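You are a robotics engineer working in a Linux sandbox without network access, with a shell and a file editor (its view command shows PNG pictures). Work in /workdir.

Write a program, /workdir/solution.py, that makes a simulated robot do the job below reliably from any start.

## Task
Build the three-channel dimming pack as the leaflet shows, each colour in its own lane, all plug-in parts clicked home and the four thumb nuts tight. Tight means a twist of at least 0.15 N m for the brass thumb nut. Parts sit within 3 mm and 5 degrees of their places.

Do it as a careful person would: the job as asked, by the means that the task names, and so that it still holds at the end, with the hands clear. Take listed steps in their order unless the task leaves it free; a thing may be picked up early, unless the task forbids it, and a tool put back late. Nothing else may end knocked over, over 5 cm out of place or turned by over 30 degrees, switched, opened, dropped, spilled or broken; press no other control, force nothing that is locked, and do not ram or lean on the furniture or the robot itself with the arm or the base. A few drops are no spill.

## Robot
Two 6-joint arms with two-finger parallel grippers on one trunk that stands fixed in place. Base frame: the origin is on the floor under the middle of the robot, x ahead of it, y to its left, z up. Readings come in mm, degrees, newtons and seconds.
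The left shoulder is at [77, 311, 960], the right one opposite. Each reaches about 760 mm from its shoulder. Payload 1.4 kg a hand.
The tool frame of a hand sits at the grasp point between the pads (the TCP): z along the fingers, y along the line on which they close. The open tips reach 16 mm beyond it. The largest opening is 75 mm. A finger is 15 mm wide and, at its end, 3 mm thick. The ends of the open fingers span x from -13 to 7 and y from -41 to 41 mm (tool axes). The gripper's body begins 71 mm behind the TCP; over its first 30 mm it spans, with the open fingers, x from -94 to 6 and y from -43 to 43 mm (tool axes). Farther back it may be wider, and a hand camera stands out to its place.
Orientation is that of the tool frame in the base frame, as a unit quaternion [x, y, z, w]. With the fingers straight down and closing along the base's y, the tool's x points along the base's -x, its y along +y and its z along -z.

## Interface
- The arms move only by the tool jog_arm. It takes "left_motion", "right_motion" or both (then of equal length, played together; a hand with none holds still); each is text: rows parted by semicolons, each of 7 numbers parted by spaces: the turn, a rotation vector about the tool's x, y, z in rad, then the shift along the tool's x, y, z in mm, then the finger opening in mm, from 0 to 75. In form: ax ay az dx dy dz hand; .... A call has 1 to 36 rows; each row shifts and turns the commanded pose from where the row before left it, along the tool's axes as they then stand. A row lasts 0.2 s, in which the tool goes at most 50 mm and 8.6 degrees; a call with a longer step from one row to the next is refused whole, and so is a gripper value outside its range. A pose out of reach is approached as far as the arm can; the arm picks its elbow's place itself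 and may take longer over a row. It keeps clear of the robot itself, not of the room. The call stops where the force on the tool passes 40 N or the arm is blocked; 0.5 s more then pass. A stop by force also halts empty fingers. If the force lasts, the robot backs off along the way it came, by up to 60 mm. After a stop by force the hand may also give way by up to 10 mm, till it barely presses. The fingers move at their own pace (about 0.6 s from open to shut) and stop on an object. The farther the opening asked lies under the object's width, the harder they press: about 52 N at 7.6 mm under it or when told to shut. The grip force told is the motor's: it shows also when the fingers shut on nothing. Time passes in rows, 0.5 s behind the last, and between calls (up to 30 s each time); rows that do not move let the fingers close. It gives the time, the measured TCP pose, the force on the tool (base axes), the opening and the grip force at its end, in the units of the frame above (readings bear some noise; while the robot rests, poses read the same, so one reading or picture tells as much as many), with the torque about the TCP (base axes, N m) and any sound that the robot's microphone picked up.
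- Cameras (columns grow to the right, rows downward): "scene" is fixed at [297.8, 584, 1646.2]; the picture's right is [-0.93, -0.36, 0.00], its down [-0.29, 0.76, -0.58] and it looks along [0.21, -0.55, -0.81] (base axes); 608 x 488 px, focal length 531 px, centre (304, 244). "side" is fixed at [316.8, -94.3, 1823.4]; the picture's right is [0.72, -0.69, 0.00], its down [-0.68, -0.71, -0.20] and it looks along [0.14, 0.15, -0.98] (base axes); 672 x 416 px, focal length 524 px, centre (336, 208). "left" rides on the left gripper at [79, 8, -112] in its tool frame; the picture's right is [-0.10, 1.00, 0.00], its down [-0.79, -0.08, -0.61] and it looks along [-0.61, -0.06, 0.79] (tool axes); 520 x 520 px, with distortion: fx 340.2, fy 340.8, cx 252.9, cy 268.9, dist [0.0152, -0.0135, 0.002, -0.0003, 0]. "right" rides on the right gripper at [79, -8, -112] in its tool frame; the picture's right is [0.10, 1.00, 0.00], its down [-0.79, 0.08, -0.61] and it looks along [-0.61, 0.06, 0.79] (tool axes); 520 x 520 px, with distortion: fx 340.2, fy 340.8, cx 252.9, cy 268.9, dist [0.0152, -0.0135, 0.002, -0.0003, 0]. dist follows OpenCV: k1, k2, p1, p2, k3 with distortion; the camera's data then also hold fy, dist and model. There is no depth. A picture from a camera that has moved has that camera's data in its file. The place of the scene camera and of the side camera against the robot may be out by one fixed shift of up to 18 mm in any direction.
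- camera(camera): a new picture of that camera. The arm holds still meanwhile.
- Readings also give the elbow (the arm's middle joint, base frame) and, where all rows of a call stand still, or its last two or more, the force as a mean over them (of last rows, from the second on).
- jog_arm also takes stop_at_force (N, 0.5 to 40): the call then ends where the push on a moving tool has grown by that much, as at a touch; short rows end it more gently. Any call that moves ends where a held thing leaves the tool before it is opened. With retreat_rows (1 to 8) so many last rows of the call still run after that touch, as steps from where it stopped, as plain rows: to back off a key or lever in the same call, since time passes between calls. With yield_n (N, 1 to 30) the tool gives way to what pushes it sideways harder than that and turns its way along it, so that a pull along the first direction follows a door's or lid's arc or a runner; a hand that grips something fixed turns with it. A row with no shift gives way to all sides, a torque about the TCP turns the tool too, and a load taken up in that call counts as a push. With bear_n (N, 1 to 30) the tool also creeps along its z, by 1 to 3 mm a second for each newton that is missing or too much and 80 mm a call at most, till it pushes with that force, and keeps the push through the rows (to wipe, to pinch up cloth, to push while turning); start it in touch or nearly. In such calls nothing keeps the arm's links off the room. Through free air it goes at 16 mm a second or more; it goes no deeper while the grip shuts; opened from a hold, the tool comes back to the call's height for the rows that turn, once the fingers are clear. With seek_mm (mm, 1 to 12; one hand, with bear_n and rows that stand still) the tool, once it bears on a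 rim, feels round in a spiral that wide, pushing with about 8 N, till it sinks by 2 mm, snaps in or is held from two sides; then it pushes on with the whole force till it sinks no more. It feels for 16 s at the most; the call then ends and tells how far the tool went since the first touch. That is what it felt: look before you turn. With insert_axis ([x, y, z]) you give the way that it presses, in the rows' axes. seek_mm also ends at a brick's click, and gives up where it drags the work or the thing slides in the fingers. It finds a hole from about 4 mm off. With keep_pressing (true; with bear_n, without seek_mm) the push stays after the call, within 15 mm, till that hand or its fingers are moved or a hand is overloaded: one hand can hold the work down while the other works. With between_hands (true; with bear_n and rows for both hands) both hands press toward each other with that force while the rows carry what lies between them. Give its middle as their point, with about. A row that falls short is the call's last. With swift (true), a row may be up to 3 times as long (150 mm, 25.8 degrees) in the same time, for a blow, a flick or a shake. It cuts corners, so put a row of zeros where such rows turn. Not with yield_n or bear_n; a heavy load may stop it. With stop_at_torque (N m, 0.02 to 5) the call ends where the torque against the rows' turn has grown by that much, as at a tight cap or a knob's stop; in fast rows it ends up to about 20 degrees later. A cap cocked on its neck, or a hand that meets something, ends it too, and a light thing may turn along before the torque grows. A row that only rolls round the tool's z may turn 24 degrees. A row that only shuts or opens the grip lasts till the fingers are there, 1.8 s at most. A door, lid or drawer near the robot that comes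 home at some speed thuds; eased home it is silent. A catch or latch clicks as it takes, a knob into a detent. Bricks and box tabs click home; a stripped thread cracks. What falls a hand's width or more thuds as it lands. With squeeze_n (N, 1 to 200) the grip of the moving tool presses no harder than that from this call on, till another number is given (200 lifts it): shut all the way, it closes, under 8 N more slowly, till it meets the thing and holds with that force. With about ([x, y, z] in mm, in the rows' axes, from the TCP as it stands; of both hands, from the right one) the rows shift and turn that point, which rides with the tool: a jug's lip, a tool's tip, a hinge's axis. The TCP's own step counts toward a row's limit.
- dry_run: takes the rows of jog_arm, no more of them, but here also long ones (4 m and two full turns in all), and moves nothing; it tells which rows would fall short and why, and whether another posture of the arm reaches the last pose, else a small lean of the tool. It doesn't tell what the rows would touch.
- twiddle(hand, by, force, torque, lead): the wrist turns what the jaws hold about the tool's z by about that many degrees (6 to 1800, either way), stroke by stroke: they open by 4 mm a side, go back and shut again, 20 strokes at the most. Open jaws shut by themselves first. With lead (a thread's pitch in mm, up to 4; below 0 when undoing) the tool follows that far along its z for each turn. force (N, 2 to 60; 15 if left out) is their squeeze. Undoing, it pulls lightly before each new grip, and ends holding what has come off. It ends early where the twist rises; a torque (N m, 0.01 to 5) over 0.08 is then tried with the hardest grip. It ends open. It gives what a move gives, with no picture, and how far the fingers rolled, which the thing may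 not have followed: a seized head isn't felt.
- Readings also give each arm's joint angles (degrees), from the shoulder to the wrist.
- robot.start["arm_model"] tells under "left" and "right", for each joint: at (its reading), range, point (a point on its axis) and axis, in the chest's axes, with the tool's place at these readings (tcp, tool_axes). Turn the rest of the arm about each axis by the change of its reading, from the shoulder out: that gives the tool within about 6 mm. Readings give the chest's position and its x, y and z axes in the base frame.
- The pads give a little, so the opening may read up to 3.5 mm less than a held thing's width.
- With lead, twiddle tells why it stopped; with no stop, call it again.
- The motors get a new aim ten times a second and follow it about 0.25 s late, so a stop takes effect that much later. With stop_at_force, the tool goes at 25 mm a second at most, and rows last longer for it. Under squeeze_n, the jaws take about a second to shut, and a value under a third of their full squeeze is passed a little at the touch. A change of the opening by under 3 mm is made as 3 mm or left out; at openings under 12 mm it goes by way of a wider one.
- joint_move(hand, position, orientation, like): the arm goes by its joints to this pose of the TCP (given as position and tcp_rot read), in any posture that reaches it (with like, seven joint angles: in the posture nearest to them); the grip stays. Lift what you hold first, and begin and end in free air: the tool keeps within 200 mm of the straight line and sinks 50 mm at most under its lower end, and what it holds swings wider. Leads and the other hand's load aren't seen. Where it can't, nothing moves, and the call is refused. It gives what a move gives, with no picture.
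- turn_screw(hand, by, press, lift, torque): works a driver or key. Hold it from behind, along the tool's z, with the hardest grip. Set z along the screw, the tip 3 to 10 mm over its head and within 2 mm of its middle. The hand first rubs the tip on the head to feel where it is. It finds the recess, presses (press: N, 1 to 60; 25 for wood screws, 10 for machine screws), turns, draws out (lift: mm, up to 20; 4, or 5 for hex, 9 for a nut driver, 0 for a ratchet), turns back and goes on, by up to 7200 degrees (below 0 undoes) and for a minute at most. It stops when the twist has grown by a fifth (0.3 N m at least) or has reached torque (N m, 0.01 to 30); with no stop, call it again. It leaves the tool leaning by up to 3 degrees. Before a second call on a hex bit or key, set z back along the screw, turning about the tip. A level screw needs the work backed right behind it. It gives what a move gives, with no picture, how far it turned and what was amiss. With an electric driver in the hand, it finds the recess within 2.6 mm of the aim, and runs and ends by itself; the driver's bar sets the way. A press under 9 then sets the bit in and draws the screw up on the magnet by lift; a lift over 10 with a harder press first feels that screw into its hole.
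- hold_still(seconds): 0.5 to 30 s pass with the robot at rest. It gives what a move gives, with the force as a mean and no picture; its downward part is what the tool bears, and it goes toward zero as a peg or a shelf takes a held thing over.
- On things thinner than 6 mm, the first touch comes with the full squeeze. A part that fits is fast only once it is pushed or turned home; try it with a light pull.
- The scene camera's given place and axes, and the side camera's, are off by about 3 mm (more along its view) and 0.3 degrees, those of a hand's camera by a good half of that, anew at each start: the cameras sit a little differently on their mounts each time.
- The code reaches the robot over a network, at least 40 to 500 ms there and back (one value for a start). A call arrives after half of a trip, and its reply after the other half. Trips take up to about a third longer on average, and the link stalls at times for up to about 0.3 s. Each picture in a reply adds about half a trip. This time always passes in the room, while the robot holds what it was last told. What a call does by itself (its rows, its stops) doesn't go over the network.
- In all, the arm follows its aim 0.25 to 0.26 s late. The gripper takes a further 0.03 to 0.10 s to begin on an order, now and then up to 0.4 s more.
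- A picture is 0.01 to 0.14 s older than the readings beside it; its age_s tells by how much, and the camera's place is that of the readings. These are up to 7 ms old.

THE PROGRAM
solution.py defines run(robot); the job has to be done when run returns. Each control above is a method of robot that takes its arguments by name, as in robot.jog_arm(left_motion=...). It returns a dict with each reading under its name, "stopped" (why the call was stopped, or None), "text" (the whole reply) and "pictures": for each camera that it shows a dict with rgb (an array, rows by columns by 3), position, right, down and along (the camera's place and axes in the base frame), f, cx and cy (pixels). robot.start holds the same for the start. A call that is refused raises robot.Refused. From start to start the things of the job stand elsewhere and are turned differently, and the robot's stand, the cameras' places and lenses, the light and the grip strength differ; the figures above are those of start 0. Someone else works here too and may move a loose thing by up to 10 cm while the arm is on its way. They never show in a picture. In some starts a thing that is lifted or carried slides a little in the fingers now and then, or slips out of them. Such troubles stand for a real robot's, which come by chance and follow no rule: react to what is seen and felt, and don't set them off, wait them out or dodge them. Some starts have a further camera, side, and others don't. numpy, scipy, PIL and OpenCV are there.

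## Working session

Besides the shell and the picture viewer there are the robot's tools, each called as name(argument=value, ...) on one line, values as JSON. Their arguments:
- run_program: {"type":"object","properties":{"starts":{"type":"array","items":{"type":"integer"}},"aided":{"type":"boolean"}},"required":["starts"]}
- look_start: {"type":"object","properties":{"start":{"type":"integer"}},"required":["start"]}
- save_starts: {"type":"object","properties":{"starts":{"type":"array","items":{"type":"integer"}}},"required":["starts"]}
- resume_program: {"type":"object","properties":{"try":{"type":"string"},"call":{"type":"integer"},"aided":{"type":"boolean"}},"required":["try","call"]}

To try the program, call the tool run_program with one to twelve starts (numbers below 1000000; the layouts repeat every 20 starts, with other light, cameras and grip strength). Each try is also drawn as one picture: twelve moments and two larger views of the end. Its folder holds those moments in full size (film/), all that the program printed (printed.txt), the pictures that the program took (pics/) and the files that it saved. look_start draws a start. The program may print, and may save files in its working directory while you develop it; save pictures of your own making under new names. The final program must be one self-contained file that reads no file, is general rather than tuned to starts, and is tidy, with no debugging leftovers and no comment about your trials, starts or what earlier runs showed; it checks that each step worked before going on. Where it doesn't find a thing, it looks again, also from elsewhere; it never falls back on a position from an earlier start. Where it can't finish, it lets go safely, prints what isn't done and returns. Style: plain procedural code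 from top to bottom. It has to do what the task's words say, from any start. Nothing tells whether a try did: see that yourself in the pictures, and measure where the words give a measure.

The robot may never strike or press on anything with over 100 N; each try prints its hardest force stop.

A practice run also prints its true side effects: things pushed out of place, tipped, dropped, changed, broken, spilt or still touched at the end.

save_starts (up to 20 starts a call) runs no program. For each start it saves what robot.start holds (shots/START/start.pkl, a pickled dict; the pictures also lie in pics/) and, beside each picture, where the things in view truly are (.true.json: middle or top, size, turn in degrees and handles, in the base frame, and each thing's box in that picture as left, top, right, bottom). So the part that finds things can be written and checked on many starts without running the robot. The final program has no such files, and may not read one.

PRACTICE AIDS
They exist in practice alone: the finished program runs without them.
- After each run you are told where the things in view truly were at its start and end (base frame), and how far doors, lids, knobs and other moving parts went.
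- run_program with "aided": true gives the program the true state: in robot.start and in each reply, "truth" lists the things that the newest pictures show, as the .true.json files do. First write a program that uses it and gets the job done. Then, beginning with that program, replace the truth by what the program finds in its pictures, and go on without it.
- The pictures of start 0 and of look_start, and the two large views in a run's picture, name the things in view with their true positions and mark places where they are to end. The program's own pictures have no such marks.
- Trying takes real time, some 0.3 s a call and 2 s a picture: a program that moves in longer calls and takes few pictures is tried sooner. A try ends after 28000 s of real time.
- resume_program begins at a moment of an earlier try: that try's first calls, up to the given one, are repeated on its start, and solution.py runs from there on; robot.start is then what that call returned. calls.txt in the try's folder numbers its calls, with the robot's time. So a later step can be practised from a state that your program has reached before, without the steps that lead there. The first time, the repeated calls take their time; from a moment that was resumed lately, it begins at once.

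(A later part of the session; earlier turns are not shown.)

run_program(starts=[63,64,66,68,70,71,72,73,75,77])

```text
start 63: the program ran to its end; ended at 752 s after 540 calls; force stops 0; side effects: none; picture: runs/037_start63/film.png
truly, at the start (base frame, mm): black face plate middle [576.0, -353.0, 778.0], turned -90.0 degrees; white outlet module middle [569.0, 231.0, 767.0], turned -160.0 degrees; white outlet module middle [480.0, 186.0, 767.0], turned -167.0 degrees; white outlet module middle [593.0, 74.0, 767.0], turned -170.0 degrees; yellow fuse middle [397.0, 223.0, 757.0], turned 36.0 degrees; yellow fuse middle [560.0, 127.0, 757.0], turned -76.0 degrees; yellow fuse middle [562.0, 185.0, 757.0], turned -108.0 degrees; red dimmer module middle [495.0, 103.0, 766.0], turned -60.0 degrees; green dimmer module middle [424.0, -48.0, 766.0], turned -40.0 degrees; blue dimmer module middle [307.0, 286.0, 763.0], turned 56.0 degrees; brass thumb nut middle [457.0, 245.0, 757.0], turned 176.0 degrees; brass thumb nut middle [347.0, 86.0, 757.0], turned 119.0 degrees; brass thumb nut middle [451.0, 11.0, 757.0], turned 40.0 degrees; brass thumb nut middle [330.0, 3.0, 746.0], turned -178.0 degrees; red lamp lens middle [375.0, -379.0, 758.0], turned -163.0 degrees; green lamp lens middle [420.0, -444.0, 758.0], turned 52.0 degrees
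truly, at the end (base frame, mm): black face plate middle [410.0, -90.0, 802.0], turned -91.0 degrees; white outlet module middle [619.0, 214.0, 767.0], turned -161.0 degrees; white outlet module middle [480.0, 186.0, 767.0], turned -167.0 degrees; white outlet module middle [593.0, 74.0, 767.0], turned -169.0 degrees; yellow fuse middle [397.0, 223.0, 757.0], turned 36.0 degrees; yellow fuse middle [560.0, 127.0, 757.0], turned -76.0 degrees; yellow fuse middle [562.0, 185.0, 757.0], turned -108.0 degrees; red dimmer module middle [495.0, 103.0, 766.0], turned -60.0 degrees; green dimmer module middle [408.0, 116.0, 774.0], turned 69.0 degrees; blue dimmer module middle [307.0, 286.0, 763.0], turned 56.0 degrees; brass thumb nut middle [355.0, -193.0, 802.0], turned 10.0 degrees; brass thumb nut middle [359.0, 13.0, 802.0], turned -19.0 degrees; brass thumb nut middle [465.0, 11.0, 802.0], turned 58.0 degrees; brass thumb nut middle [461.0, -195.0, 802.0], turned 69.0 degrees; red lamp lens middle [375.0, -379.0, 758.0], turned -163.0 degrees; green lamp lens middle [420.0, -444.0, 758.0], turned 52.0 degrees
Setback: the case did not follow

start 64: the program ran to its end; ended at 812 s after 557 calls; force stops 0; side effects: none; picture: runs/037_start64/film.png
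truly, at the start (base frame, mm): black face plate middle [526.0, -303.0, 778.0], turned -90.0 degrees; white outlet module middle [507.0, 307.0, 767.0], turned -131.0 degrees; white outlet module middle [447.0, 134.0, 767.0], turned 4.0 degrees; white outlet module middle [537.0, 123.0, 767.0], turned -91.0 degrees; yellow fuse middle [310.0, 288.0, 757.0], turned -132.0 degrees; yellow fuse middle [494.0, 203.0, 762.0], turned -90.0 degrees; yellow fuse middle [494.0, 133.0, 762.0], turned -90.0 degrees; red dimmer module middle [441.0, 201.0, 766.0], turned 3.0 degrees; green dimmer module middle [380.0, 31.0, 766.0], turned 94.0 degrees; blue dimmer module middle [403.0, 276.0, 766.0], turned -168.0 degrees; brass thumb nut middle [412.0, 321.0, 757.0], turned -158.0 degrees; brass thumb nut middle [284.0, 110.0, 749.0], turned -23.0 degrees; brass thumb nut middle [386.0, 82.0, 757.0], turned -88.0 degrees; brass thumb nut middle [357.0, 198.0, 757.0], turned 149.0 degrees; red lamp lens middle [349.0, -299.0, 758.0], turned -90.0 degrees; green lamp lens middle [375.0, -234.0, 758.0], turned 5.0 degrees
truly, at the end (base frame, mm): black face plate middle [411.0, -42.0, 802.0], turned -93.0 degrees; white outlet module middle [507.0, 307.0, 767.0], turned -131.0 degrees; white outlet module middle [447.0, 134.0, 767.0], turned 4.0 degrees; white outlet module middle [537.0, 123.0, 767.0], turned -91.0 degrees; yellow fuse middle [310.0, 288.0, 757.0], turned -132.0 degrees; yellow fuse middle [494.0, 203.0, 762.0], turned -90.0 degrees; yellow fuse middle [494.0, 133.0, 762.0], turned -90.0 degrees; red dimmer module middle [440.0, 201.0, 766.0], turned 3.0 degrees; green dimmer module middle [350.0, 132.0, 766.0], turned -30.0 degrees; blue dimmer module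 middle [402.0, 276.0, 766.0], turned -168.0 degrees; brass thumb nut middle [352.0, -142.0, 802.0], turned 56.0 degrees; brass thumb nut middle [458.0, -148.0, 802.0], turned -120.0 degrees; brass thumb nut middle [469.0, 58.0, 802.0], turned -143.0 degrees; brass thumb nut middle [363.0, 63.0, 802.0], turned -14.0 degrees; red lamp lens middle [349.0, -299.0, 758.0], turned -90.0 degrees; green lamp lens middle [375.0, -234.0, 758.0], turned 5.0 degrees
Setback: the plate did not go down
Setback: the nut is no longer there

start 66: the program ran to its end; ended at 682 s after 435 calls; force stops 0; side effects: none; picture: runs/037_start66/film.png
truly, at the start (base frame, mm): black face plate middle [526.0, -303.0, 778.0], turned -90.0 degrees; white outlet module middle [559.0, 273.0, 767.0], turned -90.0 degrees; white outlet module middle [559.0, 203.0, 767.0], turned -90.0 degrees; white outlet module middle [559.0, 133.0, 767.0], turned -90.0 degrees; yellow fuse middle [597.0, 352.0, 751.0], turned 165.0 degrees; yellow fuse middle [506.0, 240.0, 757.0], turned 13.0 degrees; yellow fuse middle [494.0, 133.0, 762.0], turned -90.0 degrees; red dimmer module middle [443.0, 114.0, 766.0], turned 42.0 degrees; green dimmer module middle [372.0, 15.0, 766.0], turned 135.0 degrees; blue dimmer module middle [284.0, 331.0, 755.0], turned 70.0 degrees; brass thumb nut middle [380.0, 259.0, 757.0], turned 141.0 degrees; brass thumb nut middle [309.0, 134.0, 757.0], turned 72.0 degrees; brass thumb nut middle [363.0, 103.0, 757.0], turned -40.0 degrees; brass thumb nut middle [281.0, 211.0, 746.0], turned -178.0 degrees; red lamp lens middle [324.0, -409.0, 758.0], turned -103.0 degrees; green lamp lens middle [432.0, -351.0, 758.0], turned -156.0 degrees
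truly, at the end (base frame, mm): black face plate middle [411.0, -42.0, 802.0], turned -93.0 degrees; white outlet module middle [559.0, 273.0, 767.0], turned -90.0 degrees; white outlet module middle [559.0, 203.0, 767.0], turned -90.0 degrees; white outlet module middle [559.0, 133.0, 767.0], turned -90.0 degrees; yellow fuse middle [597.0, 352.0, 751.0], turned 165.0 degrees; yellow fuse middle [506.0, 240.0, 757.0], turned 13.0 degrees; yellow fuse middle [494.0, 133.0, 762.0], turned -90.0 degrees; red dimmer module middle [442.0, 114.0, 766.0], turned 42.0 degrees; green dimmer module middle [356.0, 155.0, 774.0], turned -10.0 degrees; blue dimmer module middle [284.0, 331.0, 755.0], turned 70.0 degrees; brass thumb nut middle [352.0, -143.0, 802.0], turned 65.0 degrees; brass thumb nut middle [458.0, -147.0, 802.0], turned 20.0 degrees; brass thumb nut middle [467.0, 58.0, 802.0], turned -134.0 degrees; brass thumb nut middle [361.0, 63.0, 802.0], turned 48.0 degrees; red lamp lens middle [324.0, -409.0, 758.0], turned -103.0 degrees; green lamp lens middle [432.0, -351.0, 758.0], turned -156.0 degrees

start 68: the program ran to its end; ended at 625 s after 402 calls; force stops 0; side effects: none; picture: runs/037_start68/film.png
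truly, at the start (base frame, mm): black face plate middle [526.0, -353.0, 778.0], turned -90.0 degrees; white outlet module middle [559.0, 223.0, 767.0], turned -90.0 degrees; white outlet module middle [559.0, 153.0, 767.0], turned -90.0 degrees; white outlet module middle [559.0, 83.0, 767.0], turned -90.0 degrees; yellow fuse middle [544.0, 304.0, 751.0], turned 163.0 degrees; yellow fuse middle [500.0, 191.0, 757.0], turned -67.0 degrees; yellow fuse middle [511.0, 152.0, 757.0], turned 88.0 degrees; red dimmer module middle [424.0, 153.0, 774.0], turned -90.0 degrees; green dimmer module middle [424.0, 83.0, 774.0], turned -90.0 degrees; blue dimmer module middle [449.0, 294.0, 762.0], turned 70.0 degrees; brass thumb nut middle [324.0, 204.0, 757.0], turned 156.0 degrees; brass thumb nut middle [398.0, 19.0, 757.0], turned 18.0 degrees; brass thumb nut middle [280.0, 28.0, 746.0], turned -22.0 degrees; brass thumb nut middle [352.0, 139.0, 757.0], turned -81.0 degrees; red lamp lens middle [348.0, -362.0, 758.0], turned -116.0 degrees; green lamp lens middle [362.0, -409.0, 758.0], turned 83.0 degrees
truly, at the end (base frame, mm): black face plate middle [417.0, -90.0, 802.0], turned -92.0 degrees; white outlet module middle [559.0, 223.0, 767.0], turned -90.0 degrees; white outlet module middle [559.0, 153.0, 767.0], turned -90.0 degrees; white outlet module middle [559.0, 83.0, 767.0], turned -90.0 degrees; yellow fuse middle [544.0, 304.0, 751.0], turned 163.0 degrees; yellow fuse middle [500.0, 191.0, 757.0], turned -67.0 degrees; yellow fuse middle [511.0, 152.0, 757.0], turned 88.0 degrees; red dimmer module middle [424.0, 153.0, 774.0], turned -90.0 degrees; green dimmer module middle [424.0, 83.0, 774.0], turned -90.0 degrees; blue dimmer module middle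 [450.0, 294.0, 762.0], turned 70.0 degrees; brass thumb nut middle [360.0, -191.0, 802.0], turned 12.0 degrees; brass thumb nut middle [473.0, 11.0, 802.0], turned -93.0 degrees; brass thumb nut middle [466.0, -195.0, 802.0], turned 131.0 degrees; brass thumb nut middle [368.0, 15.0, 802.0], turned -165.0 degrees; red lamp lens middle [348.0, -362.0, 758.0], turned -116.0 degrees; green lamp lens middle [362.0, -409.0, 758.0], turned 83.0 degrees
Setback: the case did not follow

start 70: the program ran to its end; ended at 730 s after 470 calls; force stops 1, the hardest at 40 N; side effects: none; picture: runs/037_start70/film.png
truly, at the start (base frame, mm): black face plate middle [576.0, -403.0, 778.0], turned -90.0 degrees; white outlet module middle [609.0, 173.0, 767.0], turned -90.0 degrees; white outlet module middle [389.0, -61.0, 767.0], turned -73.0 degrees; white outlet module middle [609.0, 33.0, 767.0], turned -90.0 degrees; yellow fuse middle [666.0, 243.0, 751.0], turned -100.0 degrees; yellow fuse middle [565.0, 27.0, 757.0], turned 64.0 degrees; yellow fuse middle [512.0, 71.0, 757.0], turned -107.0 degrees; red dimmer module middle [490.0, 133.0, 766.0], turned -61.0 degrees; green dimmer module middle [561.0, 130.0, 766.0], turned 5.0 degrees; blue dimmer module middle [478.0, 264.0, 763.0], turned 28.0 degrees; brass thumb nut middle [362.0, 184.0, 757.0], turned -122.0 degrees; brass thumb nut middle [336.0, -38.0, 751.0], turned -89.0 degrees; brass thumb nut middle [363.0, 48.0, 757.0], turned -65.0 degrees; brass thumb nut middle [345.0, 100.0, 757.0], turned -146.0 degrees; red lamp lens middle [422.0, -425.0, 758.0], turned -10.0 degrees; green lamp lens middle [432.0, -517.0, 758.0], turned -91.0 degrees
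truly, at the end (base frame, mm): black face plate middle [419.0, -142.0, 802.0], turned -92.0 degrees; white outlet module middle [609.0, 173.0, 767.0], turned -90.0 degrees; white outlet module middle [431.0, 42.0, 767.0], turned -89.0 degrees; white outlet module middle [609.0, 33.0, 767.0], turned -90.0 degrees; yellow fuse middle [666.0, 243.0, 751.0], turned -101.0 degrees; yellow fuse middle [565.0, 27.0, 757.0], turned 65.0 degrees; yellow fuse middle [512.0, 71.0, 757.0], turned -107.0 degrees; red dimmer module middle [490.0, 133.0, 766.0], turned -61.0 degrees; green dimmer module middle [561.0, 130.0, 766.0], turned 5.0 degrees; blue dimmer module middle [478.0, 264.0, 763.0], turned 28.0 degrees; brass thumb nut middle [363.0, -243.0, 802.0], turned -98.0 degrees; brass thumb nut middle [476.0, -41.0, 802.0], turned -154.0 degrees; brass thumb nut middle [469.0, -247.0, 802.0], turned 122.0 degrees; brass thumb nut middle [370.0, -37.0, 802.0], turned 156.0 degrees; red lamp lens middle [422.0, -425.0, 758.0], turned -10.0 degrees; green lamp lens middle [432.0, -517.0, 758.0], turned -91.0 degrees

start 71: the program ran to its end; ended at 660 s after 486 calls; force stops 0; side effects: none; picture: runs/037_start71/film.png
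truly, at the start (base frame, mm): black face plate middle [576.0, -253.0, 778.0], turned -90.0 degrees; white outlet module middle [609.0, 323.0, 767.0], turned -90.0 degrees; white outlet module middle [609.0, 253.0, 767.0], turned -90.0 degrees; white outlet module middle [609.0, 183.0, 767.0], turned -90.0 degrees; yellow fuse middle [498.0, 380.0, 757.0], turned -74.0 degrees; yellow fuse middle [563.0, 241.0, 757.0], turned 39.0 degrees; yellow fuse middle [492.0, 205.0, 757.0], turned -169.0 degrees; red dimmer module middle [502.0, 274.0, 766.0], turned 164.0 degrees; green dimmer module middle [388.0, 55.0, 766.0], turned 18.0 degrees; blue dimmer module middle [385.0, 415.0, 763.0], turned -3.0 degrees; brass thumb nut middle [429.0, 368.0, 757.0], turned -42.0 degrees; brass thumb nut middle [348.0, 247.0, 757.0], turned 146.0 degrees; brass thumb nut middle [443.0, 216.0, 757.0], turned -159.0 degrees; brass thumb nut middle [388.0, 141.0, 757.0], turned -180.0 degrees; red lamp lens middle [476.0, -212.0, 758.0], turned 11.0 degrees; green lamp lens middle [373.0, -271.0, 758.0], turned 28.0 degrees
truly, at the end (base frame, mm): black face plate middle [409.0, 6.0, 802.0], turned -85.0 degrees; white outlet module middle [609.0, 323.0, 767.0], turned -90.0 degrees; white outlet module middle [609.0, 253.0, 767.0], turned -90.0 degrees; white outlet module middle [609.0, 183.0, 767.0], turned -90.0 degrees; yellow fuse middle [498.0, 380.0, 757.0], turned -74.0 degrees; yellow fuse middle [563.0, 241.0, 757.0], turned 39.0 degrees; yellow fuse middle [492.0, 205.0, 757.0], turned -169.0 degrees; red dimmer module middle [502.0, 274.0, 766.0], turned 164.0 degrees; green dimmer module middle [379.0, -172.0, 774.0], turned 10.0 degrees; blue dimmer module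 middle [385.0, 415.0, 763.0], turned -3.0 degrees; brass thumb nut middle [364.0, -100.0, 802.0], turned -150.0 degrees; brass thumb nut middle [348.0, 105.0, 802.0], turned 86.0 degrees; brass thumb nut middle [470.0, -92.0, 802.0], turned -157.0 degrees; brass thumb nut middle [454.0, 113.0, 802.0], turned 89.0 degrees; red lamp lens middle [476.0, -212.0, 758.0], turned 11.0 degrees; green lamp lens middle [373.0, -271.0, 758.0], turned 28.0 degrees
Setback: the case did not follow
Setback: the case did not follow

start 72: the program ran to its end; ended at 834 s after 459 calls; force stops 0; side effects: none; picture: runs/037_start72/film.png
truly, at the start (base frame, mm): black face plate middle [476.0, -353.0, 778.0], turned -90.0 degrees; white outlet module middle [457.0, 275.0, 767.0], turned 46.0 degrees; white outlet module middle [325.0, -7.0, 767.0], turned -98.0 degrees; white outlet module middle [509.0, 83.0, 767.0], turned -90.0 degrees; yellow fuse middle [348.0, 257.0, 757.0], turned 81.0 degrees; yellow fuse middle [444.0, 153.0, 762.0], turned -90.0 degrees; yellow fuse middle [444.0, 69.0, 757.0], turned -22.0 degrees; red dimmer module middle [364.0, 65.0, 766.0], turned -32.0 degrees; green dimmer module middle [306.0, -233.0, 766.0], turned -72.0 degrees; blue dimmer module middle [305.0, 268.0, 766.0], turned 90.0 degrees; brass thumb nut middle [279.0, -37.0, 757.0], turned -163.0 degrees; brass thumb nut middle [317.0, 57.0, 757.0], turned -48.0 degrees; brass thumb nut middle [255.0, 193.0, 757.0], turned 4.0 degrees; brass thumb nut middle [235.0, 87.0, 751.0], turned -104.0 degrees; red lamp lens middle [326.0, -361.0, 758.0], turned -110.0 degrees; green lamp lens middle [312.0, -310.0, 758.0], turned 61.0 degrees
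truly, at the end (base frame, mm): black face plate middle [418.0, -88.0, 802.0], turned -92.0 degrees; white outlet module middle [457.0, 275.0, 767.0], turned 46.0 degrees; white outlet module middle [279.0, 11.0, 767.0], turned -70.0 degrees; white outlet module middle [509.0, 83.0, 767.0], turned -90.0 degrees; yellow fuse middle [348.0, 257.0, 757.0], turned 81.0 degrees; yellow fuse middle [444.0, 153.0, 762.0], turned -90.0 degrees; yellow fuse middle [444.0, 69.0, 757.0], turned -22.0 degrees; red dimmer module middle [364.0, 65.0, 766.0], turned -32.0 degrees; green dimmer module middle [306.0, -233.0, 766.0], turned -72.0 degrees; blue dimmer module middle [305.0, 268.0, 766.0], turned 90.0 degrees; brass thumb nut middle [467.0, -193.0, 802.0], turned 160.0 degrees; brass thumb nut middle [473.0, 13.0, 802.0], turned -9.0 degrees; brass thumb nut middle [361.0, -190.0, 802.0], turned -162.0 degrees; brass thumb nut middle [367.0, 16.0, 802.0], turned -140.0 degrees; red lamp lens middle [326.0, -361.0, 758.0], turned -110.0 degrees; green lamp lens middle [312.0, -310.0, 758.0], turned 61.0 degrees

start 73: the program ran to its end; ended at 553 s after 327 calls; force stops 0; side effects: none; picture: runs/037_start73/film.png
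truly, at the start (base frame, mm): black face plate middle [426.0, -403.0, 778.0], turned -90.0 degrees; white outlet module middle [459.0, 173.0, 767.0], turned -90.0 degrees; white outlet module middle [459.0, 103.0, 767.0], turned -90.0 degrees; white outlet module middle [459.0, 33.0, 767.0], turned -90.0 degrees; yellow fuse middle [355.0, 227.0, 757.0], turned 40.0 degrees; yellow fuse middle [383.0, 140.0, 757.0], turned -10.0 degrees; yellow fuse middle [411.0, 55.0, 757.0], turned 158.0 degrees; red dimmer module middle [317.0, 127.0, 766.0], turned -148.0 degrees; green dimmer module middle [245.0, -95.0, 766.0], turned 173.0 degrees; blue dimmer module middle [235.0, 223.0, 766.0], turned 164.0 degrees; brass thumb nut middle [225.0, -147.0, 757.0], turned 123.0 degrees; brass thumb nut middle [277.0, -15.0, 757.0], turned -13.0 degrees; brass thumb nut middle [216.0, 63.0, 757.0], turned 56.0 degrees; brass thumb nut middle [199.0, 114.0, 757.0], turned 140.0 degrees; red lamp lens middle [277.0, -414.0, 758.0], turned 116.0 degrees; green lamp lens middle [315.0, -377.0, 758.0], turned 141.0 degrees
truly, at the end (base frame, mm): black face plate middle [398.0, -141.0, 802.0], turned -90.0 degrees; white outlet module middle [459.0, 173.0, 767.0], turned -90.0 degrees; white outlet module middle [459.0, 103.0, 767.0], turned -90.0 degrees; white outlet module middle [459.0, 33.0, 767.0], turned -90.0 degrees; yellow fuse middle [355.0, 227.0, 757.0], turned 40.0 degrees; yellow fuse middle [383.0, 140.0, 757.0], turned -10.0 degrees; yellow fuse middle [411.0, 55.0, 757.0], turned 158.0 degrees; red dimmer module middle [317.0, 127.0, 766.0], turned -148.0 degrees; green dimmer module middle [245.0, -95.0, 766.0], turned 173.0 degrees; blue dimmer module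 middle [235.0, 223.0, 766.0], turned 164.0 degrees; brass thumb nut middle [451.0, -244.0, 802.0], turned 83.0 degrees; brass thumb nut middle [451.0, -38.0, 802.0], turned -132.0 degrees; brass thumb nut middle [345.0, -37.0, 802.0], turned -27.0 degrees; brass thumb nut middle [345.0, -243.0, 802.0], turned 1.0 degrees; red lamp lens middle [277.0, -414.0, 758.0], turned 116.0 degrees; green lamp lens middle [315.0, -377.0, 758.0], turned 141.0 degrees

start 75: the program ran to its end; ended at 666 s after 435 calls; force stops 0; side effects: none; picture: runs/037_start75/film.png
truly, at the start (base frame, mm): black face plate middle [526.0, -253.0, 778.0], turned -90.0 degrees; white outlet module middle [559.0, 323.0, 767.0], turned -90.0 degrees; white outlet module middle [559.0, 253.0, 767.0], turned -90.0 degrees; white outlet module middle [372.0, 6.0, 767.0], turned 1.0 degrees; yellow fuse middle [463.0, 372.0, 757.0], turned 43.0 degrees; yellow fuse middle [494.0, 253.0, 762.0], turned -90.0 degrees; yellow fuse middle [478.0, 169.0, 757.0], turned 5.0 degrees; red dimmer module middle [346.0, 83.0, 766.0], turned 176.0 degrees; green dimmer module middle [380.0, -144.0, 766.0], turned 79.0 degrees; blue dimmer module middle [335.0, 378.0, 766.0], turned 126.0 degrees; brass thumb nut middle [414.0, 335.0, 757.0], turned -58.0 degrees; brass thumb nut middle [307.0, 171.0, 757.0], turned 115.0 degrees; brass thumb nut middle [375.0, 223.0, 757.0], turned -33.0 degrees; brass thumb nut middle [388.0, 147.0, 757.0], turned 64.0 degrees; red lamp lens middle [352.0, -278.0, 758.0], turned 134.0 degrees; green lamp lens middle [371.0, -323.0, 758.0], turned -70.0 degrees
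truly, at the end (base frame, mm): black face plate middle [415.0, 9.0, 802.0], turned -87.0 degrees; white outlet module middle [559.0, 323.0, 767.0], turned -90.0 degrees; white outlet module middle [559.0, 253.0, 767.0], turned -90.0 degrees; white outlet module middle [407.0, 191.0, 767.0], turned 90.0 degrees; yellow fuse middle [463.0, 372.0, 757.0], turned 43.0 degrees; yellow fuse middle [494.0, 253.0, 762.0], turned -90.0 degrees; yellow fuse middle [478.0, 169.0, 757.0], turned 5.0 degrees; red dimmer module middle [332.0, 219.0, 774.0], turned -51.0 degrees; green dimmer module middle [377.0, -175.0, 774.0], turned 93.0 degrees; blue dimmer module middle [335.0, 378.0, 766.0], turned 126.0 degrees; brass thumb nut middle [368.0, -96.0, 802.0], turned -165.0 degrees; brass thumb nut middle [473.0, -90.0, 802.0], turned 22.0 degrees; brass thumb nut middle [357.0, 110.0, 802.0], turned 99.0 degrees; brass thumb nut middle [463.0, 115.0, 802.0], turned -27.0 degrees; red lamp lens middle [352.0, -278.0, 758.0], turned 134.0 degrees; green lamp lens middle [371.0, -323.0, 758.0], turned -70.0 degrees

start 77: the program ran to its end; ended at 544 s after 355 calls; force stops 0; side effects: none; picture: runs/037_start77/film.png
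truly, at the start (base frame, mm): black face plate middle [476.0, -203.0, 778.0], turned -90.0 degrees; white outlet module middle [509.0, 373.0, 767.0], turned -90.0 degrees; white outlet module middle [509.0, 303.0, 767.0], turned -90.0 degrees; white outlet module middle [509.0, 233.0, 767.0], turned -90.0 degrees; yellow fuse middle [347.0, 370.0, 757.0], turned 124.0 degrees; yellow fuse middle [474.0, 237.0, 757.0], turned 79.0 degrees; yellow fuse middle [423.0, 228.0, 757.0], turned 41.0 degrees; red dimmer module middle [394.0, 302.0, 766.0], turned 153.0 degrees; green dimmer module middle [374.0, 233.0, 774.0], turned -90.0 degrees; blue dimmer module middle [247.0, 148.0, 766.0], turned -112.0 degrees; brass thumb nut middle [454.0, 393.0, 757.0], turned -68.0 degrees; brass thumb nut middle [261.0, 308.0, 757.0], turned 163.0 degrees; brass thumb nut middle [331.0, 251.0, 757.0], turned 93.0 degrees; brass thumb nut middle [277.0, 228.0, 757.0], turned -64.0 degrees; red lamp lens middle [334.0, -187.0, 758.0], turned -90.0 degrees; green lamp lens middle [318.0, -320.0, 758.0], turned -144.0 degrees
truly, at the end (base frame, mm): black face plate middle [396.0, 61.0, 802.0], turned -88.0 degrees; white outlet module middle [509.0, 373.0, 767.0], turned -90.0 degrees; white outlet module middle [509.0, 303.0, 767.0], turned -90.0 degrees; white outlet module middle [509.0, 233.0, 767.0], turned -90.0 degrees; yellow fuse middle [347.0, 370.0, 757.0], turned 124.0 degrees; yellow fuse middle [474.0, 237.0, 757.0], turned 79.0 degrees; yellow fuse middle [423.0, 228.0, 757.0], turned 41.0 degrees; red dimmer module middle [394.0, 302.0, 766.0], turned 153.0 degrees; green dimmer module middle [374.0, 233.0, 774.0], turned -90.0 degrees; blue dimmer module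 middle [247.0, 148.0, 766.0], turned -111.0 degrees; brass thumb nut middle [346.0, -44.0, 802.0], turned -159.0 degrees; brass thumb nut middle [339.0, 162.0, 802.0], turned -32.0 degrees; brass thumb nut middle [445.0, 165.0, 802.0], turned -23.0 degrees; brass thumb nut middle [452.0, -41.0, 802.0], turned 59.0 degrees; red lamp lens middle [334.0, -187.0, 758.0], turned -90.0 degrees; green lamp lens middle [318.0, -320.0, 758.0], turned -144.0 degrees
```

```bash
cd /workdir; for s in 63 64 71 72; do echo == $s; grep "LANDED\|gauged\|PULL\|before stroke\|TROUBLE\|!!\|nut turns\|PLATE" runs/037_start$s/log.txt | cut -c1-170; done | head -130
```

```text
== 63
[313 c221 v63]   !! jog_arm stopped in row 3 (right hand): the arm was blocked (hand on something outside); the commanded pose is now the measured one []
[323 c229 v64] TROUBLE the case did not follow
[401 c295 v75]   PLATE [ 2.48 -0.3  10.34  0.23 -0.25 -0.02] [2.3, 1.2, 2.3]
[408 c297 v76]   PLATE [ 1.5  -1.75  9.34 -0.17 -0.02  0.33] [1.3, 1.9, 2.0]
[416 c299 v77]   PLATE [ 2.17 -2.94  8.39 -0.54 -0.14  0.35] [1.9, 3.2, 1.1]
[423 c301 v78]   PLATE [ 0.12 -1.4   3.82 -0.18  0.55  0.37] [-2.4, 0.5, -1.7]
[430 c303 v79]   PLATE [-1.14  0.72  1.43  0.44  1.13  0.22] [1.8, 1.2, 0.5]
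[433 c306 v80]   PLATE END [-0.93  1.17  1.25  0.79  1.35  0.17]
[479 c340 v89]   NUT LANDED [-0.49 -1.42  6.66 -0.25  0.19 -0.41] stroke 31 aim [0. 0.]
[479 c340 v89]     gauged [-0.27 -1.25  6.4 ]
[479 c340 v89]   before stroke:
[481 c341 v89]   PULL [ 1.83 -0.88  8.5   0.05 -0.1   0.04] [-0.4, 0.2, -1.9] 22.2
[488 c345 v89]   PULL [ 0.24  0.29  1.33  0.29  0.21 -0.04] [-1.7, 1.3, -4.1] 22.2
[492 c349 v90]   nut turns [0.64 0.01 5.88]
[574 c410 v104]   NUT LANDED [ 0.83 -0.05  3.85  0.28 -0.37  0.2 ] stroke 31 aim [0. 0.]
[574 c410 v104]     gauged [ 0.05 -1.31  6.4 ]
[574 c410 v104]   before stroke:
[576 c411 v104]   PULL [-0.07 -0.38  3.34 -0.06 -0.16  0.04] [9.7, 2.6, -2.8] 22.2
[584 c415 v104]   PULL [-0.69 -0.48  0.96 -0.14  0.17 -0.14] [8.2, 1.4, -7.0] 22.2
[587 c419 v105]   nut turns [ 0.33 -1.39  2.26]
[635 c455 v114]   NUT LANDED [ 0.62 -0.19  5.    0.13  1.46 -0.31] stroke 31 aim [0. 0.]
[635 c455 v114]     gauged [-0.41 -0.04  6.4 ]
[635 c455 v114]   before stroke:
[637 c456 v114]   PULL [ 1.16 -1.15  8.82  0.12  0.23  0.02] [0.5, 0.4, -2.2] 22.5
[644 c460 v114]   PULL [-1.58 -0.04  0.6   0.13  0.39 -0.02] [-0.1, 1.1, -6.0] 22.2
[647 c464 v115]   nut turns [-0.3  -0.51  3.96]
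[732 c525 v130]   NUT LANDED [ 0.99  0.26  3.15  0.   -0.38  0.18] stroke 31 aim [0. 0.]
[732 c525 v130]     gauged [ 0.09 -1.39  6.4 ]
[732 c525 v130]   before stroke:
[734 c526 v130]   PULL [-1.76 -0.81  5.98 -0.27  0.51  0.04] [-3.0, -3.0, -1.2] 22.0
[741 c530 v130]   PULL [-1.15 -0.76  0.33 -0.23  0.25 -0.07] [2.7, 0.3, -8.8] 22.0
[744 c534 v131]   nut turns [-0.18 -0.84  3.79]
== 64
[254 c175 v57]   !! jog_arm stopped in row 2 (right hand): the arm was blocked (hand on something outside); the commanded pose is now the measured one []
[294 c208 v63]   PLATE [ 1.3   1.58 10.32  0.35  0.03 -0.1 ] [5.6, 3.6, 2.2]
[301 c210 v64]   PLATE [ 3.21  1.38 10.41  0.23 -0.43 -0.08] [-5.3, -3.0, 0.4]
[308 c212 v65]   PLATE [ 6.08  2.2  10.24  0.34 -1.11 -0.25] [6.5, 4.6, 2.2]
[316 c214 v66]   PLATE [ 8.98  2.57  9.6   0.33 -1.8  -0.34] [1.5, 1.6, 1.6]
[323 c216 v67]   PLATE [12.18  3.34  9.57  0.32 -2.36 -0.33] [3.5, 2.5, 1.6]
[330 c218 v68]   PLATE [15.99  4.16  7.53  0.31 -3.04 -0.2 ] [3.3, 2.4, 2.1]
[338 c220 v69]   PLATE [17.47  4.29  6.82  0.31 -3.38 -0.11] [2.4, 1.1, 0.9]
[345 c222 v70]   PLATE [18.69  4.56  6.81  0.31 -3.6  -0.12] [1.7, 0.6, 1.6]
[352 c224 v71]   PLATE [19.42  4.56  6.51  0.2  -3.72 -0.39] [-1.8, -1.2, 1.3]
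[360 c226 v72] TROUBLE the plate did not go down
[407 c267 v80]   PLATE [ 0.22 -0.57  3.94  0.04  0.2  -0.08] [-2.6, -0.8, -2.0]
[415 c269 v81]   PLATE [0.55 0.02 0.98 0.04 0.55 0.27] [-0.2, 0.2, 1.0]
[417 c272 v82]   PLATE END [-0.2   0.18  1.47  0.15  0.66  0.26]
[463 c306 v91]   NUT LANDED [-0.09  0.07  4.77  0.03 -0.66 -0.26] stroke 31 aim [0. 0.]
[463 c306 v91]     gauged [-1.59 -0.02  6.4 ]
[468 c308 v91]   PULL [-0.03 -0.08  0.98  0.06  0.14 -0.13] [-4.7, 1.8, -5.5] 22.6
[472 c312 v92]   nut turns [1.09 0.99 7.25]
[494 c326 v96] TROUBLE the nut is no longer there
[651 c438 v133]   NUT LANDED [ 0.1   0.1   4.77 -0.55  0.37  0.  ] stroke 31 aim [0. 0.]
[651 c438 v133]     gauged [-0.37 -0.77  6.4 ]
[656 c440 v133]   PULL [-0.81 -0.59  0.51  0.09  0.24  0.01] [1.0, 0.6, -5.7] 22.6
[659 c444 v134]   nut turns [ 0.38 -1.03  3.27]
[697 c473 v142]   NUT LANDED [ 0.75 -1.04  4.52 -0.36  1.03 -0.54] stroke 31 aim [0. 0.]
[697 c473 v142]     gauged [-0.64 -0.92  6.4 ]
[702 c475 v142]   PULL [-1.38  0.29  0.78  0.01  0.36 -0.29] [0.3, -1.0, -6.0] 22.2
[705 c479 v143]   nut turns [-0.37 -0.55  3.69]
[785 c539 v157]   NUT LANDED [-0.14 -0.92  5.66 -1.64  0.3  -0.14] stroke 31 aim [0. 0.]
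[785 c539 v157]     gauged [-0.36 -1.57  6.4 ]
[791 c542 v158]   NUT LANDED [-0.56 -1.49  6.38  0.94 -0.66  0.39] stroke 31 aim [0. 0.]
[791 c542 v158]     gauged [-0.56 -1.51  6.4 ]
[796 c545 v159]   NUT LANDED [ 0.11  1.41  6.59  0.35 -0.52  0.04] stroke 31 aim [0. 0.]
[796 c545 v159]     gauged [0.16 1.58 6.4 ]
[801 c547 v159]   PULL [-0.91 -1.09  1.03 -0.18  0.31 -0.02] [0.8, 0.6, -7.4] 22.2
[804 c551 v160]   nut turns [-0.49 -1.14  4.2 ]
== 71
[240 c170 v57]   !! jog_arm stopped in row 3 (left hand): the arm was blocked (hand on something outside); the commanded pose is now the measured one []
[250 c178 v58] TROUBLE the case did not follow
[274 c202 v60]   !! jog_arm stopped in row 3 (left hand): the arm was blocked (hand on something outside); the commanded pose is now the measured one []
[285 c210 v61] TROUBLE the case did not follow
[357 c269 v70]   PLATE [-0.3   0.26 10.33  0.04 -0.11  0.04] [0.9, 2.6, 3.2]
[364 c271 v71]   PLATE [-1.23 -0.4   1.28 -0.13  0.12  0.1 ] [-3.7, -2.4, -1.1]
[367 c274 v72]   PLATE END [-1.1   0.04  1.47  0.13 -0.33  0.02]
[413 c309 v81]   NUT LANDED [ 0.17  0.89  6.06  0.29 -0.37 -0.42] stroke 31 aim [0. 0.]
[413 c309 v81]     gauged [-0.08  0.85  6.4 ]
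[413 c309 v81]   before stroke:
[415 c310 v81]   PULL [-1.95  1.19  3.59  0.29  0.38  0.05] [-2.1, 1.0, -1.7] 22.3
[422 c314 v81]   PULL [-1.55  0.91  0.87  0.29  0.49 -0.07] [-2.6, 3.5, -6.7] 22.3
[425 c318 v82]   nut turns [1.04 0.37 5.15]
[512 c382 v96]   NUT LANDED [ 0.7   0.37  4.9   0.52 -0.4  -0.19] stroke 31 aim [0. 0.]
[512 c382 v96]     gauged [ 0.41 -0.5   6.4 ]
[512 c382 v96]   before stroke:
[513 c383 v96]   PULL [ 0.51  0.71  9.86  0.28 -0.22  0.04] [9.4, 5.7, -0.7] 22.3
[520 c387 v96]   PULL [-0.69 -0.51  0.8   0.08  0.09 -0.16] [1.5, 0.7, -4.3] 22.3
[523 c391 v97]   nut turns [ 1.06 -0.45  3.43]
[571 c424 v105]   NUT LANDED [-0.83 -0.29  3.63 -0.28  0.63 -0.62] stroke 31 aim [0. 0.]
[571 c424 v105]     gauged [-3.06 -0.43  6.4 ]
[576 c427 v106]   NUT LANDED [ 0.91 -1.84  6.81 -0.6   0.34 -0.55] stroke 31 aim [0. 0.]
[576 c427 v106]     gauged [ 1.25 -1.82  6.4 ]
[582 c430 v107]   NUT LANDED [ 0.52  0.52  5.54 -0.29 -0.04 -0.72] stroke 31 aim [0. 0.]
[582 c430 v107]     gauged [-0.21  0.48  6.4 ]
[582 c430 v107]   before stroke:
[584 c431 v107]   PULL [-2.18  1.04  3.97  0.19  0.47  0.02] [-1.6, 0.5, -3.4] 22.3
[591 c435 v107]   PULL [-0.85 -0.19  1.08  0.    0.37 -0.06] [-0.9, -0.5, -6.8] 22.3
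[594 c439 v108]   nut turns [-0.05  0.41  3.66]
[638 c471 v117]   NUT LANDED [-1.05  0.33  6.87 -0.45  0.98 -0.59] stroke 31 aim [0. 0.]
[638 c471 v117]     gauged [-0.53  0.52  6.4 ]
[638 c471 v117]   before stroke:
[640 c472 v117]   PULL [-0.64  0.77  0.97  0.39  0.31  0.11] [-1.9, 2.3, -2.9] 22.6
[647 c476 v117]   PULL [ 0.63  0.13  1.68  0.33  0.02 -0.23] [-1.9, 2.0, -3.9] 22.6
[650 c480 v118]   nut turns [0.21 0.93 5.2 ]
== 72
[323 c182 v57]   PLATE [ 0.16 -0.28  3.8  -0.09  0.12  0.04] [0.1, 0.8, -1.1]
[332 c184 v58]   PLATE [0.46 0.42 0.2  0.03 0.24 0.11] [1.7, 0.9, -0.2]
[335 c187 v59]   PLATE END [ 0.21 -0.19  0.41  0.03  0.35  0.03]
[395 c221 v69]   NUT LANDED [-0.55 -0.52  4.98  0.47 -0.21 -0.1 ] stroke 15 aim [0. 0.]
[395 c221 v69]     gauged [-0.95 -1.41  6.4 ]
[402 c224 v70]   NUT LANDED [-0.64 -1.28  6.43 -0.04  0.12 -0.65] stroke 15 aim [0. 0.]
[402 c224 v70]     gauged [-0.63 -1.26  6.4 ]
[407 c226 v70]   PULL [ 0.44 -0.35  1.14  0.1   0.24 -0.13] [-0.2, 0.0, -4.3] 22.4
[411 c230 v71]   nut turns [-0.05 -0.52  3.98]
[466 c260 v79]   NUT LANDED [-0.57 -0.2   4.61  0.28 -0.59 -0.12] stroke 31 aim [0. 0.]
[466 c260 v79]     gauged [-1.14 -1.19  6.4 ]
[473 c263 v80]   NUT LANDED [ 1.74 -0.71  7.15 -0.82 -0.16 -0.34] stroke 31 aim [0. 0.]
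[473 c263 v80]     gauged [ 1.97 -0.31  6.4 ]
[480 c266 v81]   NUT LANDED [-0.82 -0.91  5.64 -0.27 -0.26 -0.23] stroke 31 aim [0. 0.]
[480 c266 v81]     gauged [-1.05 -1.32  6.4 ]
[486 c269 v82]   NUT LANDED [-0.96 -1.68  6.33 -0.78  0.17 -0.66] stroke 31 aim [0. 0.]
[486 c269 v82]     gauged [-0.98 -1.71  6.4 ]
[493 c272 v83]   NUT LANDED [ 3.03  0.14  7.02 -1.08 -0.06 -0.22] stroke 31 aim [1.3 0. ]
[493 c272 v83]     gauged [3.21 0.47 6.4 ]
[500 c275 v84]   NUT LANDED [ 0.35  2.24  6.32 -0.58 -0.37 -0.09] stroke 31 aim [-1.17  0.56]
[500 c275 v84]     gauged [0.33 2.2  6.4 ]
[506 c277 v84]   PULL [-0.29  0.    6.7  -0.07  0.57  0.01] [1.3, 0.0, -1.5] 22.0
[516 c282 v85]   NUT LANDED [-0.12  2.48  6.4  -0.16 -0.15  0.16] stroke 31 aim [ 0.81 -1.02]
[516 c282 v85]     gauged [-0.12  2.48  6.4 ]
```

```bash
cd /workdir; grep -h "out of reach" runs/037*/log.txt | cut -c1-260 | head; grep -h "anchor" runs/037*/log.txt | python3 -c "
import sys,numpy as np
D=np.array([[float(x) for x in l.split('[')[-1].strip(' ]\n').split()] for l in sys.stdin]); print(len(D)); print(np.percentile(np.abs(D),[50,90,99,100],axis=0).round(2))"; grep -h "!!" runs/037*/log.txt | cut -c1-200; grep -h "hook\|drag\|DRAWN\|did not follow" runs/037_start71/log.txt runs/037_start68/log.txt | cut -c1-150
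```

```text
279
[[0.04 0.08 0.13 0.11 0.05 0.07]
 [0.13 0.26 0.37 0.31 0.15 0.18]
 [0.22 0.5  0.71 0.7  0.43 0.34]
 [0.43 1.2  1.09 1.13 1.   0.39]]
[313 c221 v63]   !! jog_arm stopped in row 3 (right hand): the arm was blocked (hand on something outside); the commanded pose is now the measured one []
[254 c175 v57]   !! jog_arm stopped in row 2 (right hand): the arm was blocked (hand on something outside); the commanded pose is now the measured one []
[232 c144 v51]   !! jog_arm stopped in row 3 (right hand): the arm was blocked (hand on something outside); the commanded pose is now the measured one []
[255 c158 v57]   !! jog_arm stopped in row 1 (left hand): the force on the tool passed its limit at 40 N (the readings are from after the stop); the commanded pose is now the measured one []
[240 c170 v57]   !! jog_arm stopped in row 3 (left hand): the arm was blocked (hand on something outside); the commanded pose is now the measured one []
[274 c202 v60]   !! jog_arm stopped in row 3 (left hand): the arm was blocked (hand on something outside); the commanded pose is now the measured one []
[227 c158 v57] hook left t18 y-0 140.0
[236 c166 v57]     drag 8 of 146 F 4.0 [ 8.17  0.6  -0.75 -1.08 -1.37 -0.15]
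[238 c167 v57]     drag 9 of 146 F 6.7 [14.57  0.11  0.53 -1.08 -2.86 -0.15]
[239 c168 v57]     drag 16 of 146 F 7.8 [ 9.26 -0.58  3.61 -1.26 -1.73  0.17]
[240 c169 v57]     drag 23 of 146 F 9.0 [ 9.32 -0.71  5.34 -1.37 -1.59  0.15]
[250 c178 v58] DRAWN [121.67  -1.19   0.     0.     0.     0.94]
[250 c178 v58] TROUBLE the case did not follow
[260 c190 v60] hook left t12 y1 121.10559284342355
[267 c195 v60]     drag 8 of 127 F 3.9 [ 7.72  1.77 -3.04 -0.89 -1.16 -0.2 ]
[268 c196 v60]     drag 11 of 127 F 5.6 [13.57  1.16 -0.78 -0.9  -2.53 -0.07]
[270 c197 v60]     drag 14 of 127 F 7.0 [12.22  0.92  0.54 -0.95 -2.2   0.27]
[271 c198 v60]     drag 20 of 127 F 8.3 [10.32  0.77  2.58 -0.97 -1.87  0.38]
[272 c199 v60]     drag 26 of 127 F 9.5 [10.62  0.83  4.55 -1.2  -1.75  0.35]
[273 c200 v60]     drag 33 of 127 F 10.6 [ 8.93  0.67  5.99 -1.22 -1.19  0.35]
[274 c201 v60]     drag 43 of 127 F 11.3 [ 5.54  0.16  8.07 -1.25 -0.73  0.46]
[285 c210 v61] DRAWN [82.74  0.96  0.    0.    0.    1.3 ]
[285 c210 v61] TROUBLE the case did not follow
[295 c222 v63] hook left t3 y2 83.151241855953
[302 c227 v63]     drag 9 of 89 F 3.9 [ 7.42  1.2  -1.59 -0.88 -0.92  0.08]
[303 c228 v63]     drag 9 of 89 F 6.7 [15.43  1.   -0.68 -1.06 -2.63 -0.04]
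[304 c229 v63]     drag 13 of 89 F 8.2 [11.7   0.47  1.37 -0.74 -1.71  0.08]
[306 c230 v63]     drag 21 of 89 F 9.2 [ 8.32 -0.36  3.35 -0.88 -1.03  0.18]
[307 c231 v63]     drag 31 of 89 F 9.9 [ 6.35 -0.3   4.64 -0.44 -0.57  0.41]
[308 c232 v63]     drag 41 of 89 F 10.6 [ 6.03 -0.94  6.1  -1.23 -0.69  0.38]
[309 c233 v63]     drag 51 of 89 F 11.3 [ 5.57 -1.31  6.99 -1.02 -0.34  0.61]
[310 c234 v63]     drag 62 of 89 F 11.9 [ 5.47 -2.06  7.91 -1.13 -0.34  0.59]
[312 c235 v63]     drag 72 of 89 F 12.6 [ 5.79 -2.41  8.15 -1.02 -0.56  0.7 ]
[313 c236 v63]     drag 86 of 89 F 12.9 [ 2.22 -2.8   9.51 -1.05  0.35  0.8 ]
[314 c237 v63]     drag 91 of 89 F 13.1 [ 1.65 -2.99  9.49 -1.05  0.7   0.79]
[323 c244 v64] DRAWN [ 1.89 -1.12  0.    0.    0.    1.44]
[218 c133 v51] hook right t-0 y-0 88.14218007777646
[225 c138 v51]     drag 7 of 93 F 4.0 [ 8.69 -1.79 -1.72  0.49 -1.56 -0.04]
[226 c139 v51]     drag 9 of 93 F 6.8 [14.36 -1.27 -1.08  0.63 -2.8   0.01]
[228 c140 v51]     drag 11 of 93 F 8.4 [13.52 -0.74 -0.18  0.39 -2.8  -0.22]
[229 c141 v51]     drag 19 of 93 F 9.4 [ 8.2  -0.84  1.06  0.6  -1.2  -0.34]
[231 c142 v51]     drag 30 of 93 F 10.0 [ 5.45 -0.42  2.43  0.71 -0.96 -0.53]
[232 c143 v51]     drag 39 of 93 F 10.9 [ 7.23  0.39  3.47  0.94 -0.94 -0.6 ]
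[243 c152 v52] DRAWN [45.06  0.34  0.    0.    0.   -0.92]
[243 c152 v52] TROUBLE the case did not follow
[255 c164 v54] hook right t-0 y-1 46.16687853068629
[263 c169 v54]     drag 8 of 51 F 4.0 [ 8.07 -1.35 -2.05  0.48 -0.93  0.32]
[264 c170 v54]     drag 8 of 51 F 6.8 [15.39 -1.28 -1.75  0.78 -2.53  0.44]
[266 c171 v54]     drag 13 of 51 F 8.2 [11.62 -0.06 -0.79  0.77 -1.85  0.2 ]
[267 c172 v54]     drag 20 of 51 F 9.3 [ 9.24  0.68  1.15  0.85 -1.4   0.07]
[268 c173 v54]     drag 29 of 51 F 10.1 [ 6.18  0.79  2.43  1.15 -0.73 -0.29]
[270 c174 v54]     drag 39 of 51 F 10.8 [ 6.56  1.8   2.73  1.08 -0.51 -0.43]
[271 c175 v54]     drag 51 of 51 F 11.4 [ 4.47  2.43  3.43  1.02 -0.52 -0.45]
[281 c182 v55] DRAWN [ 5.72 -0.47  0.    0.    0.   -1.19]
```

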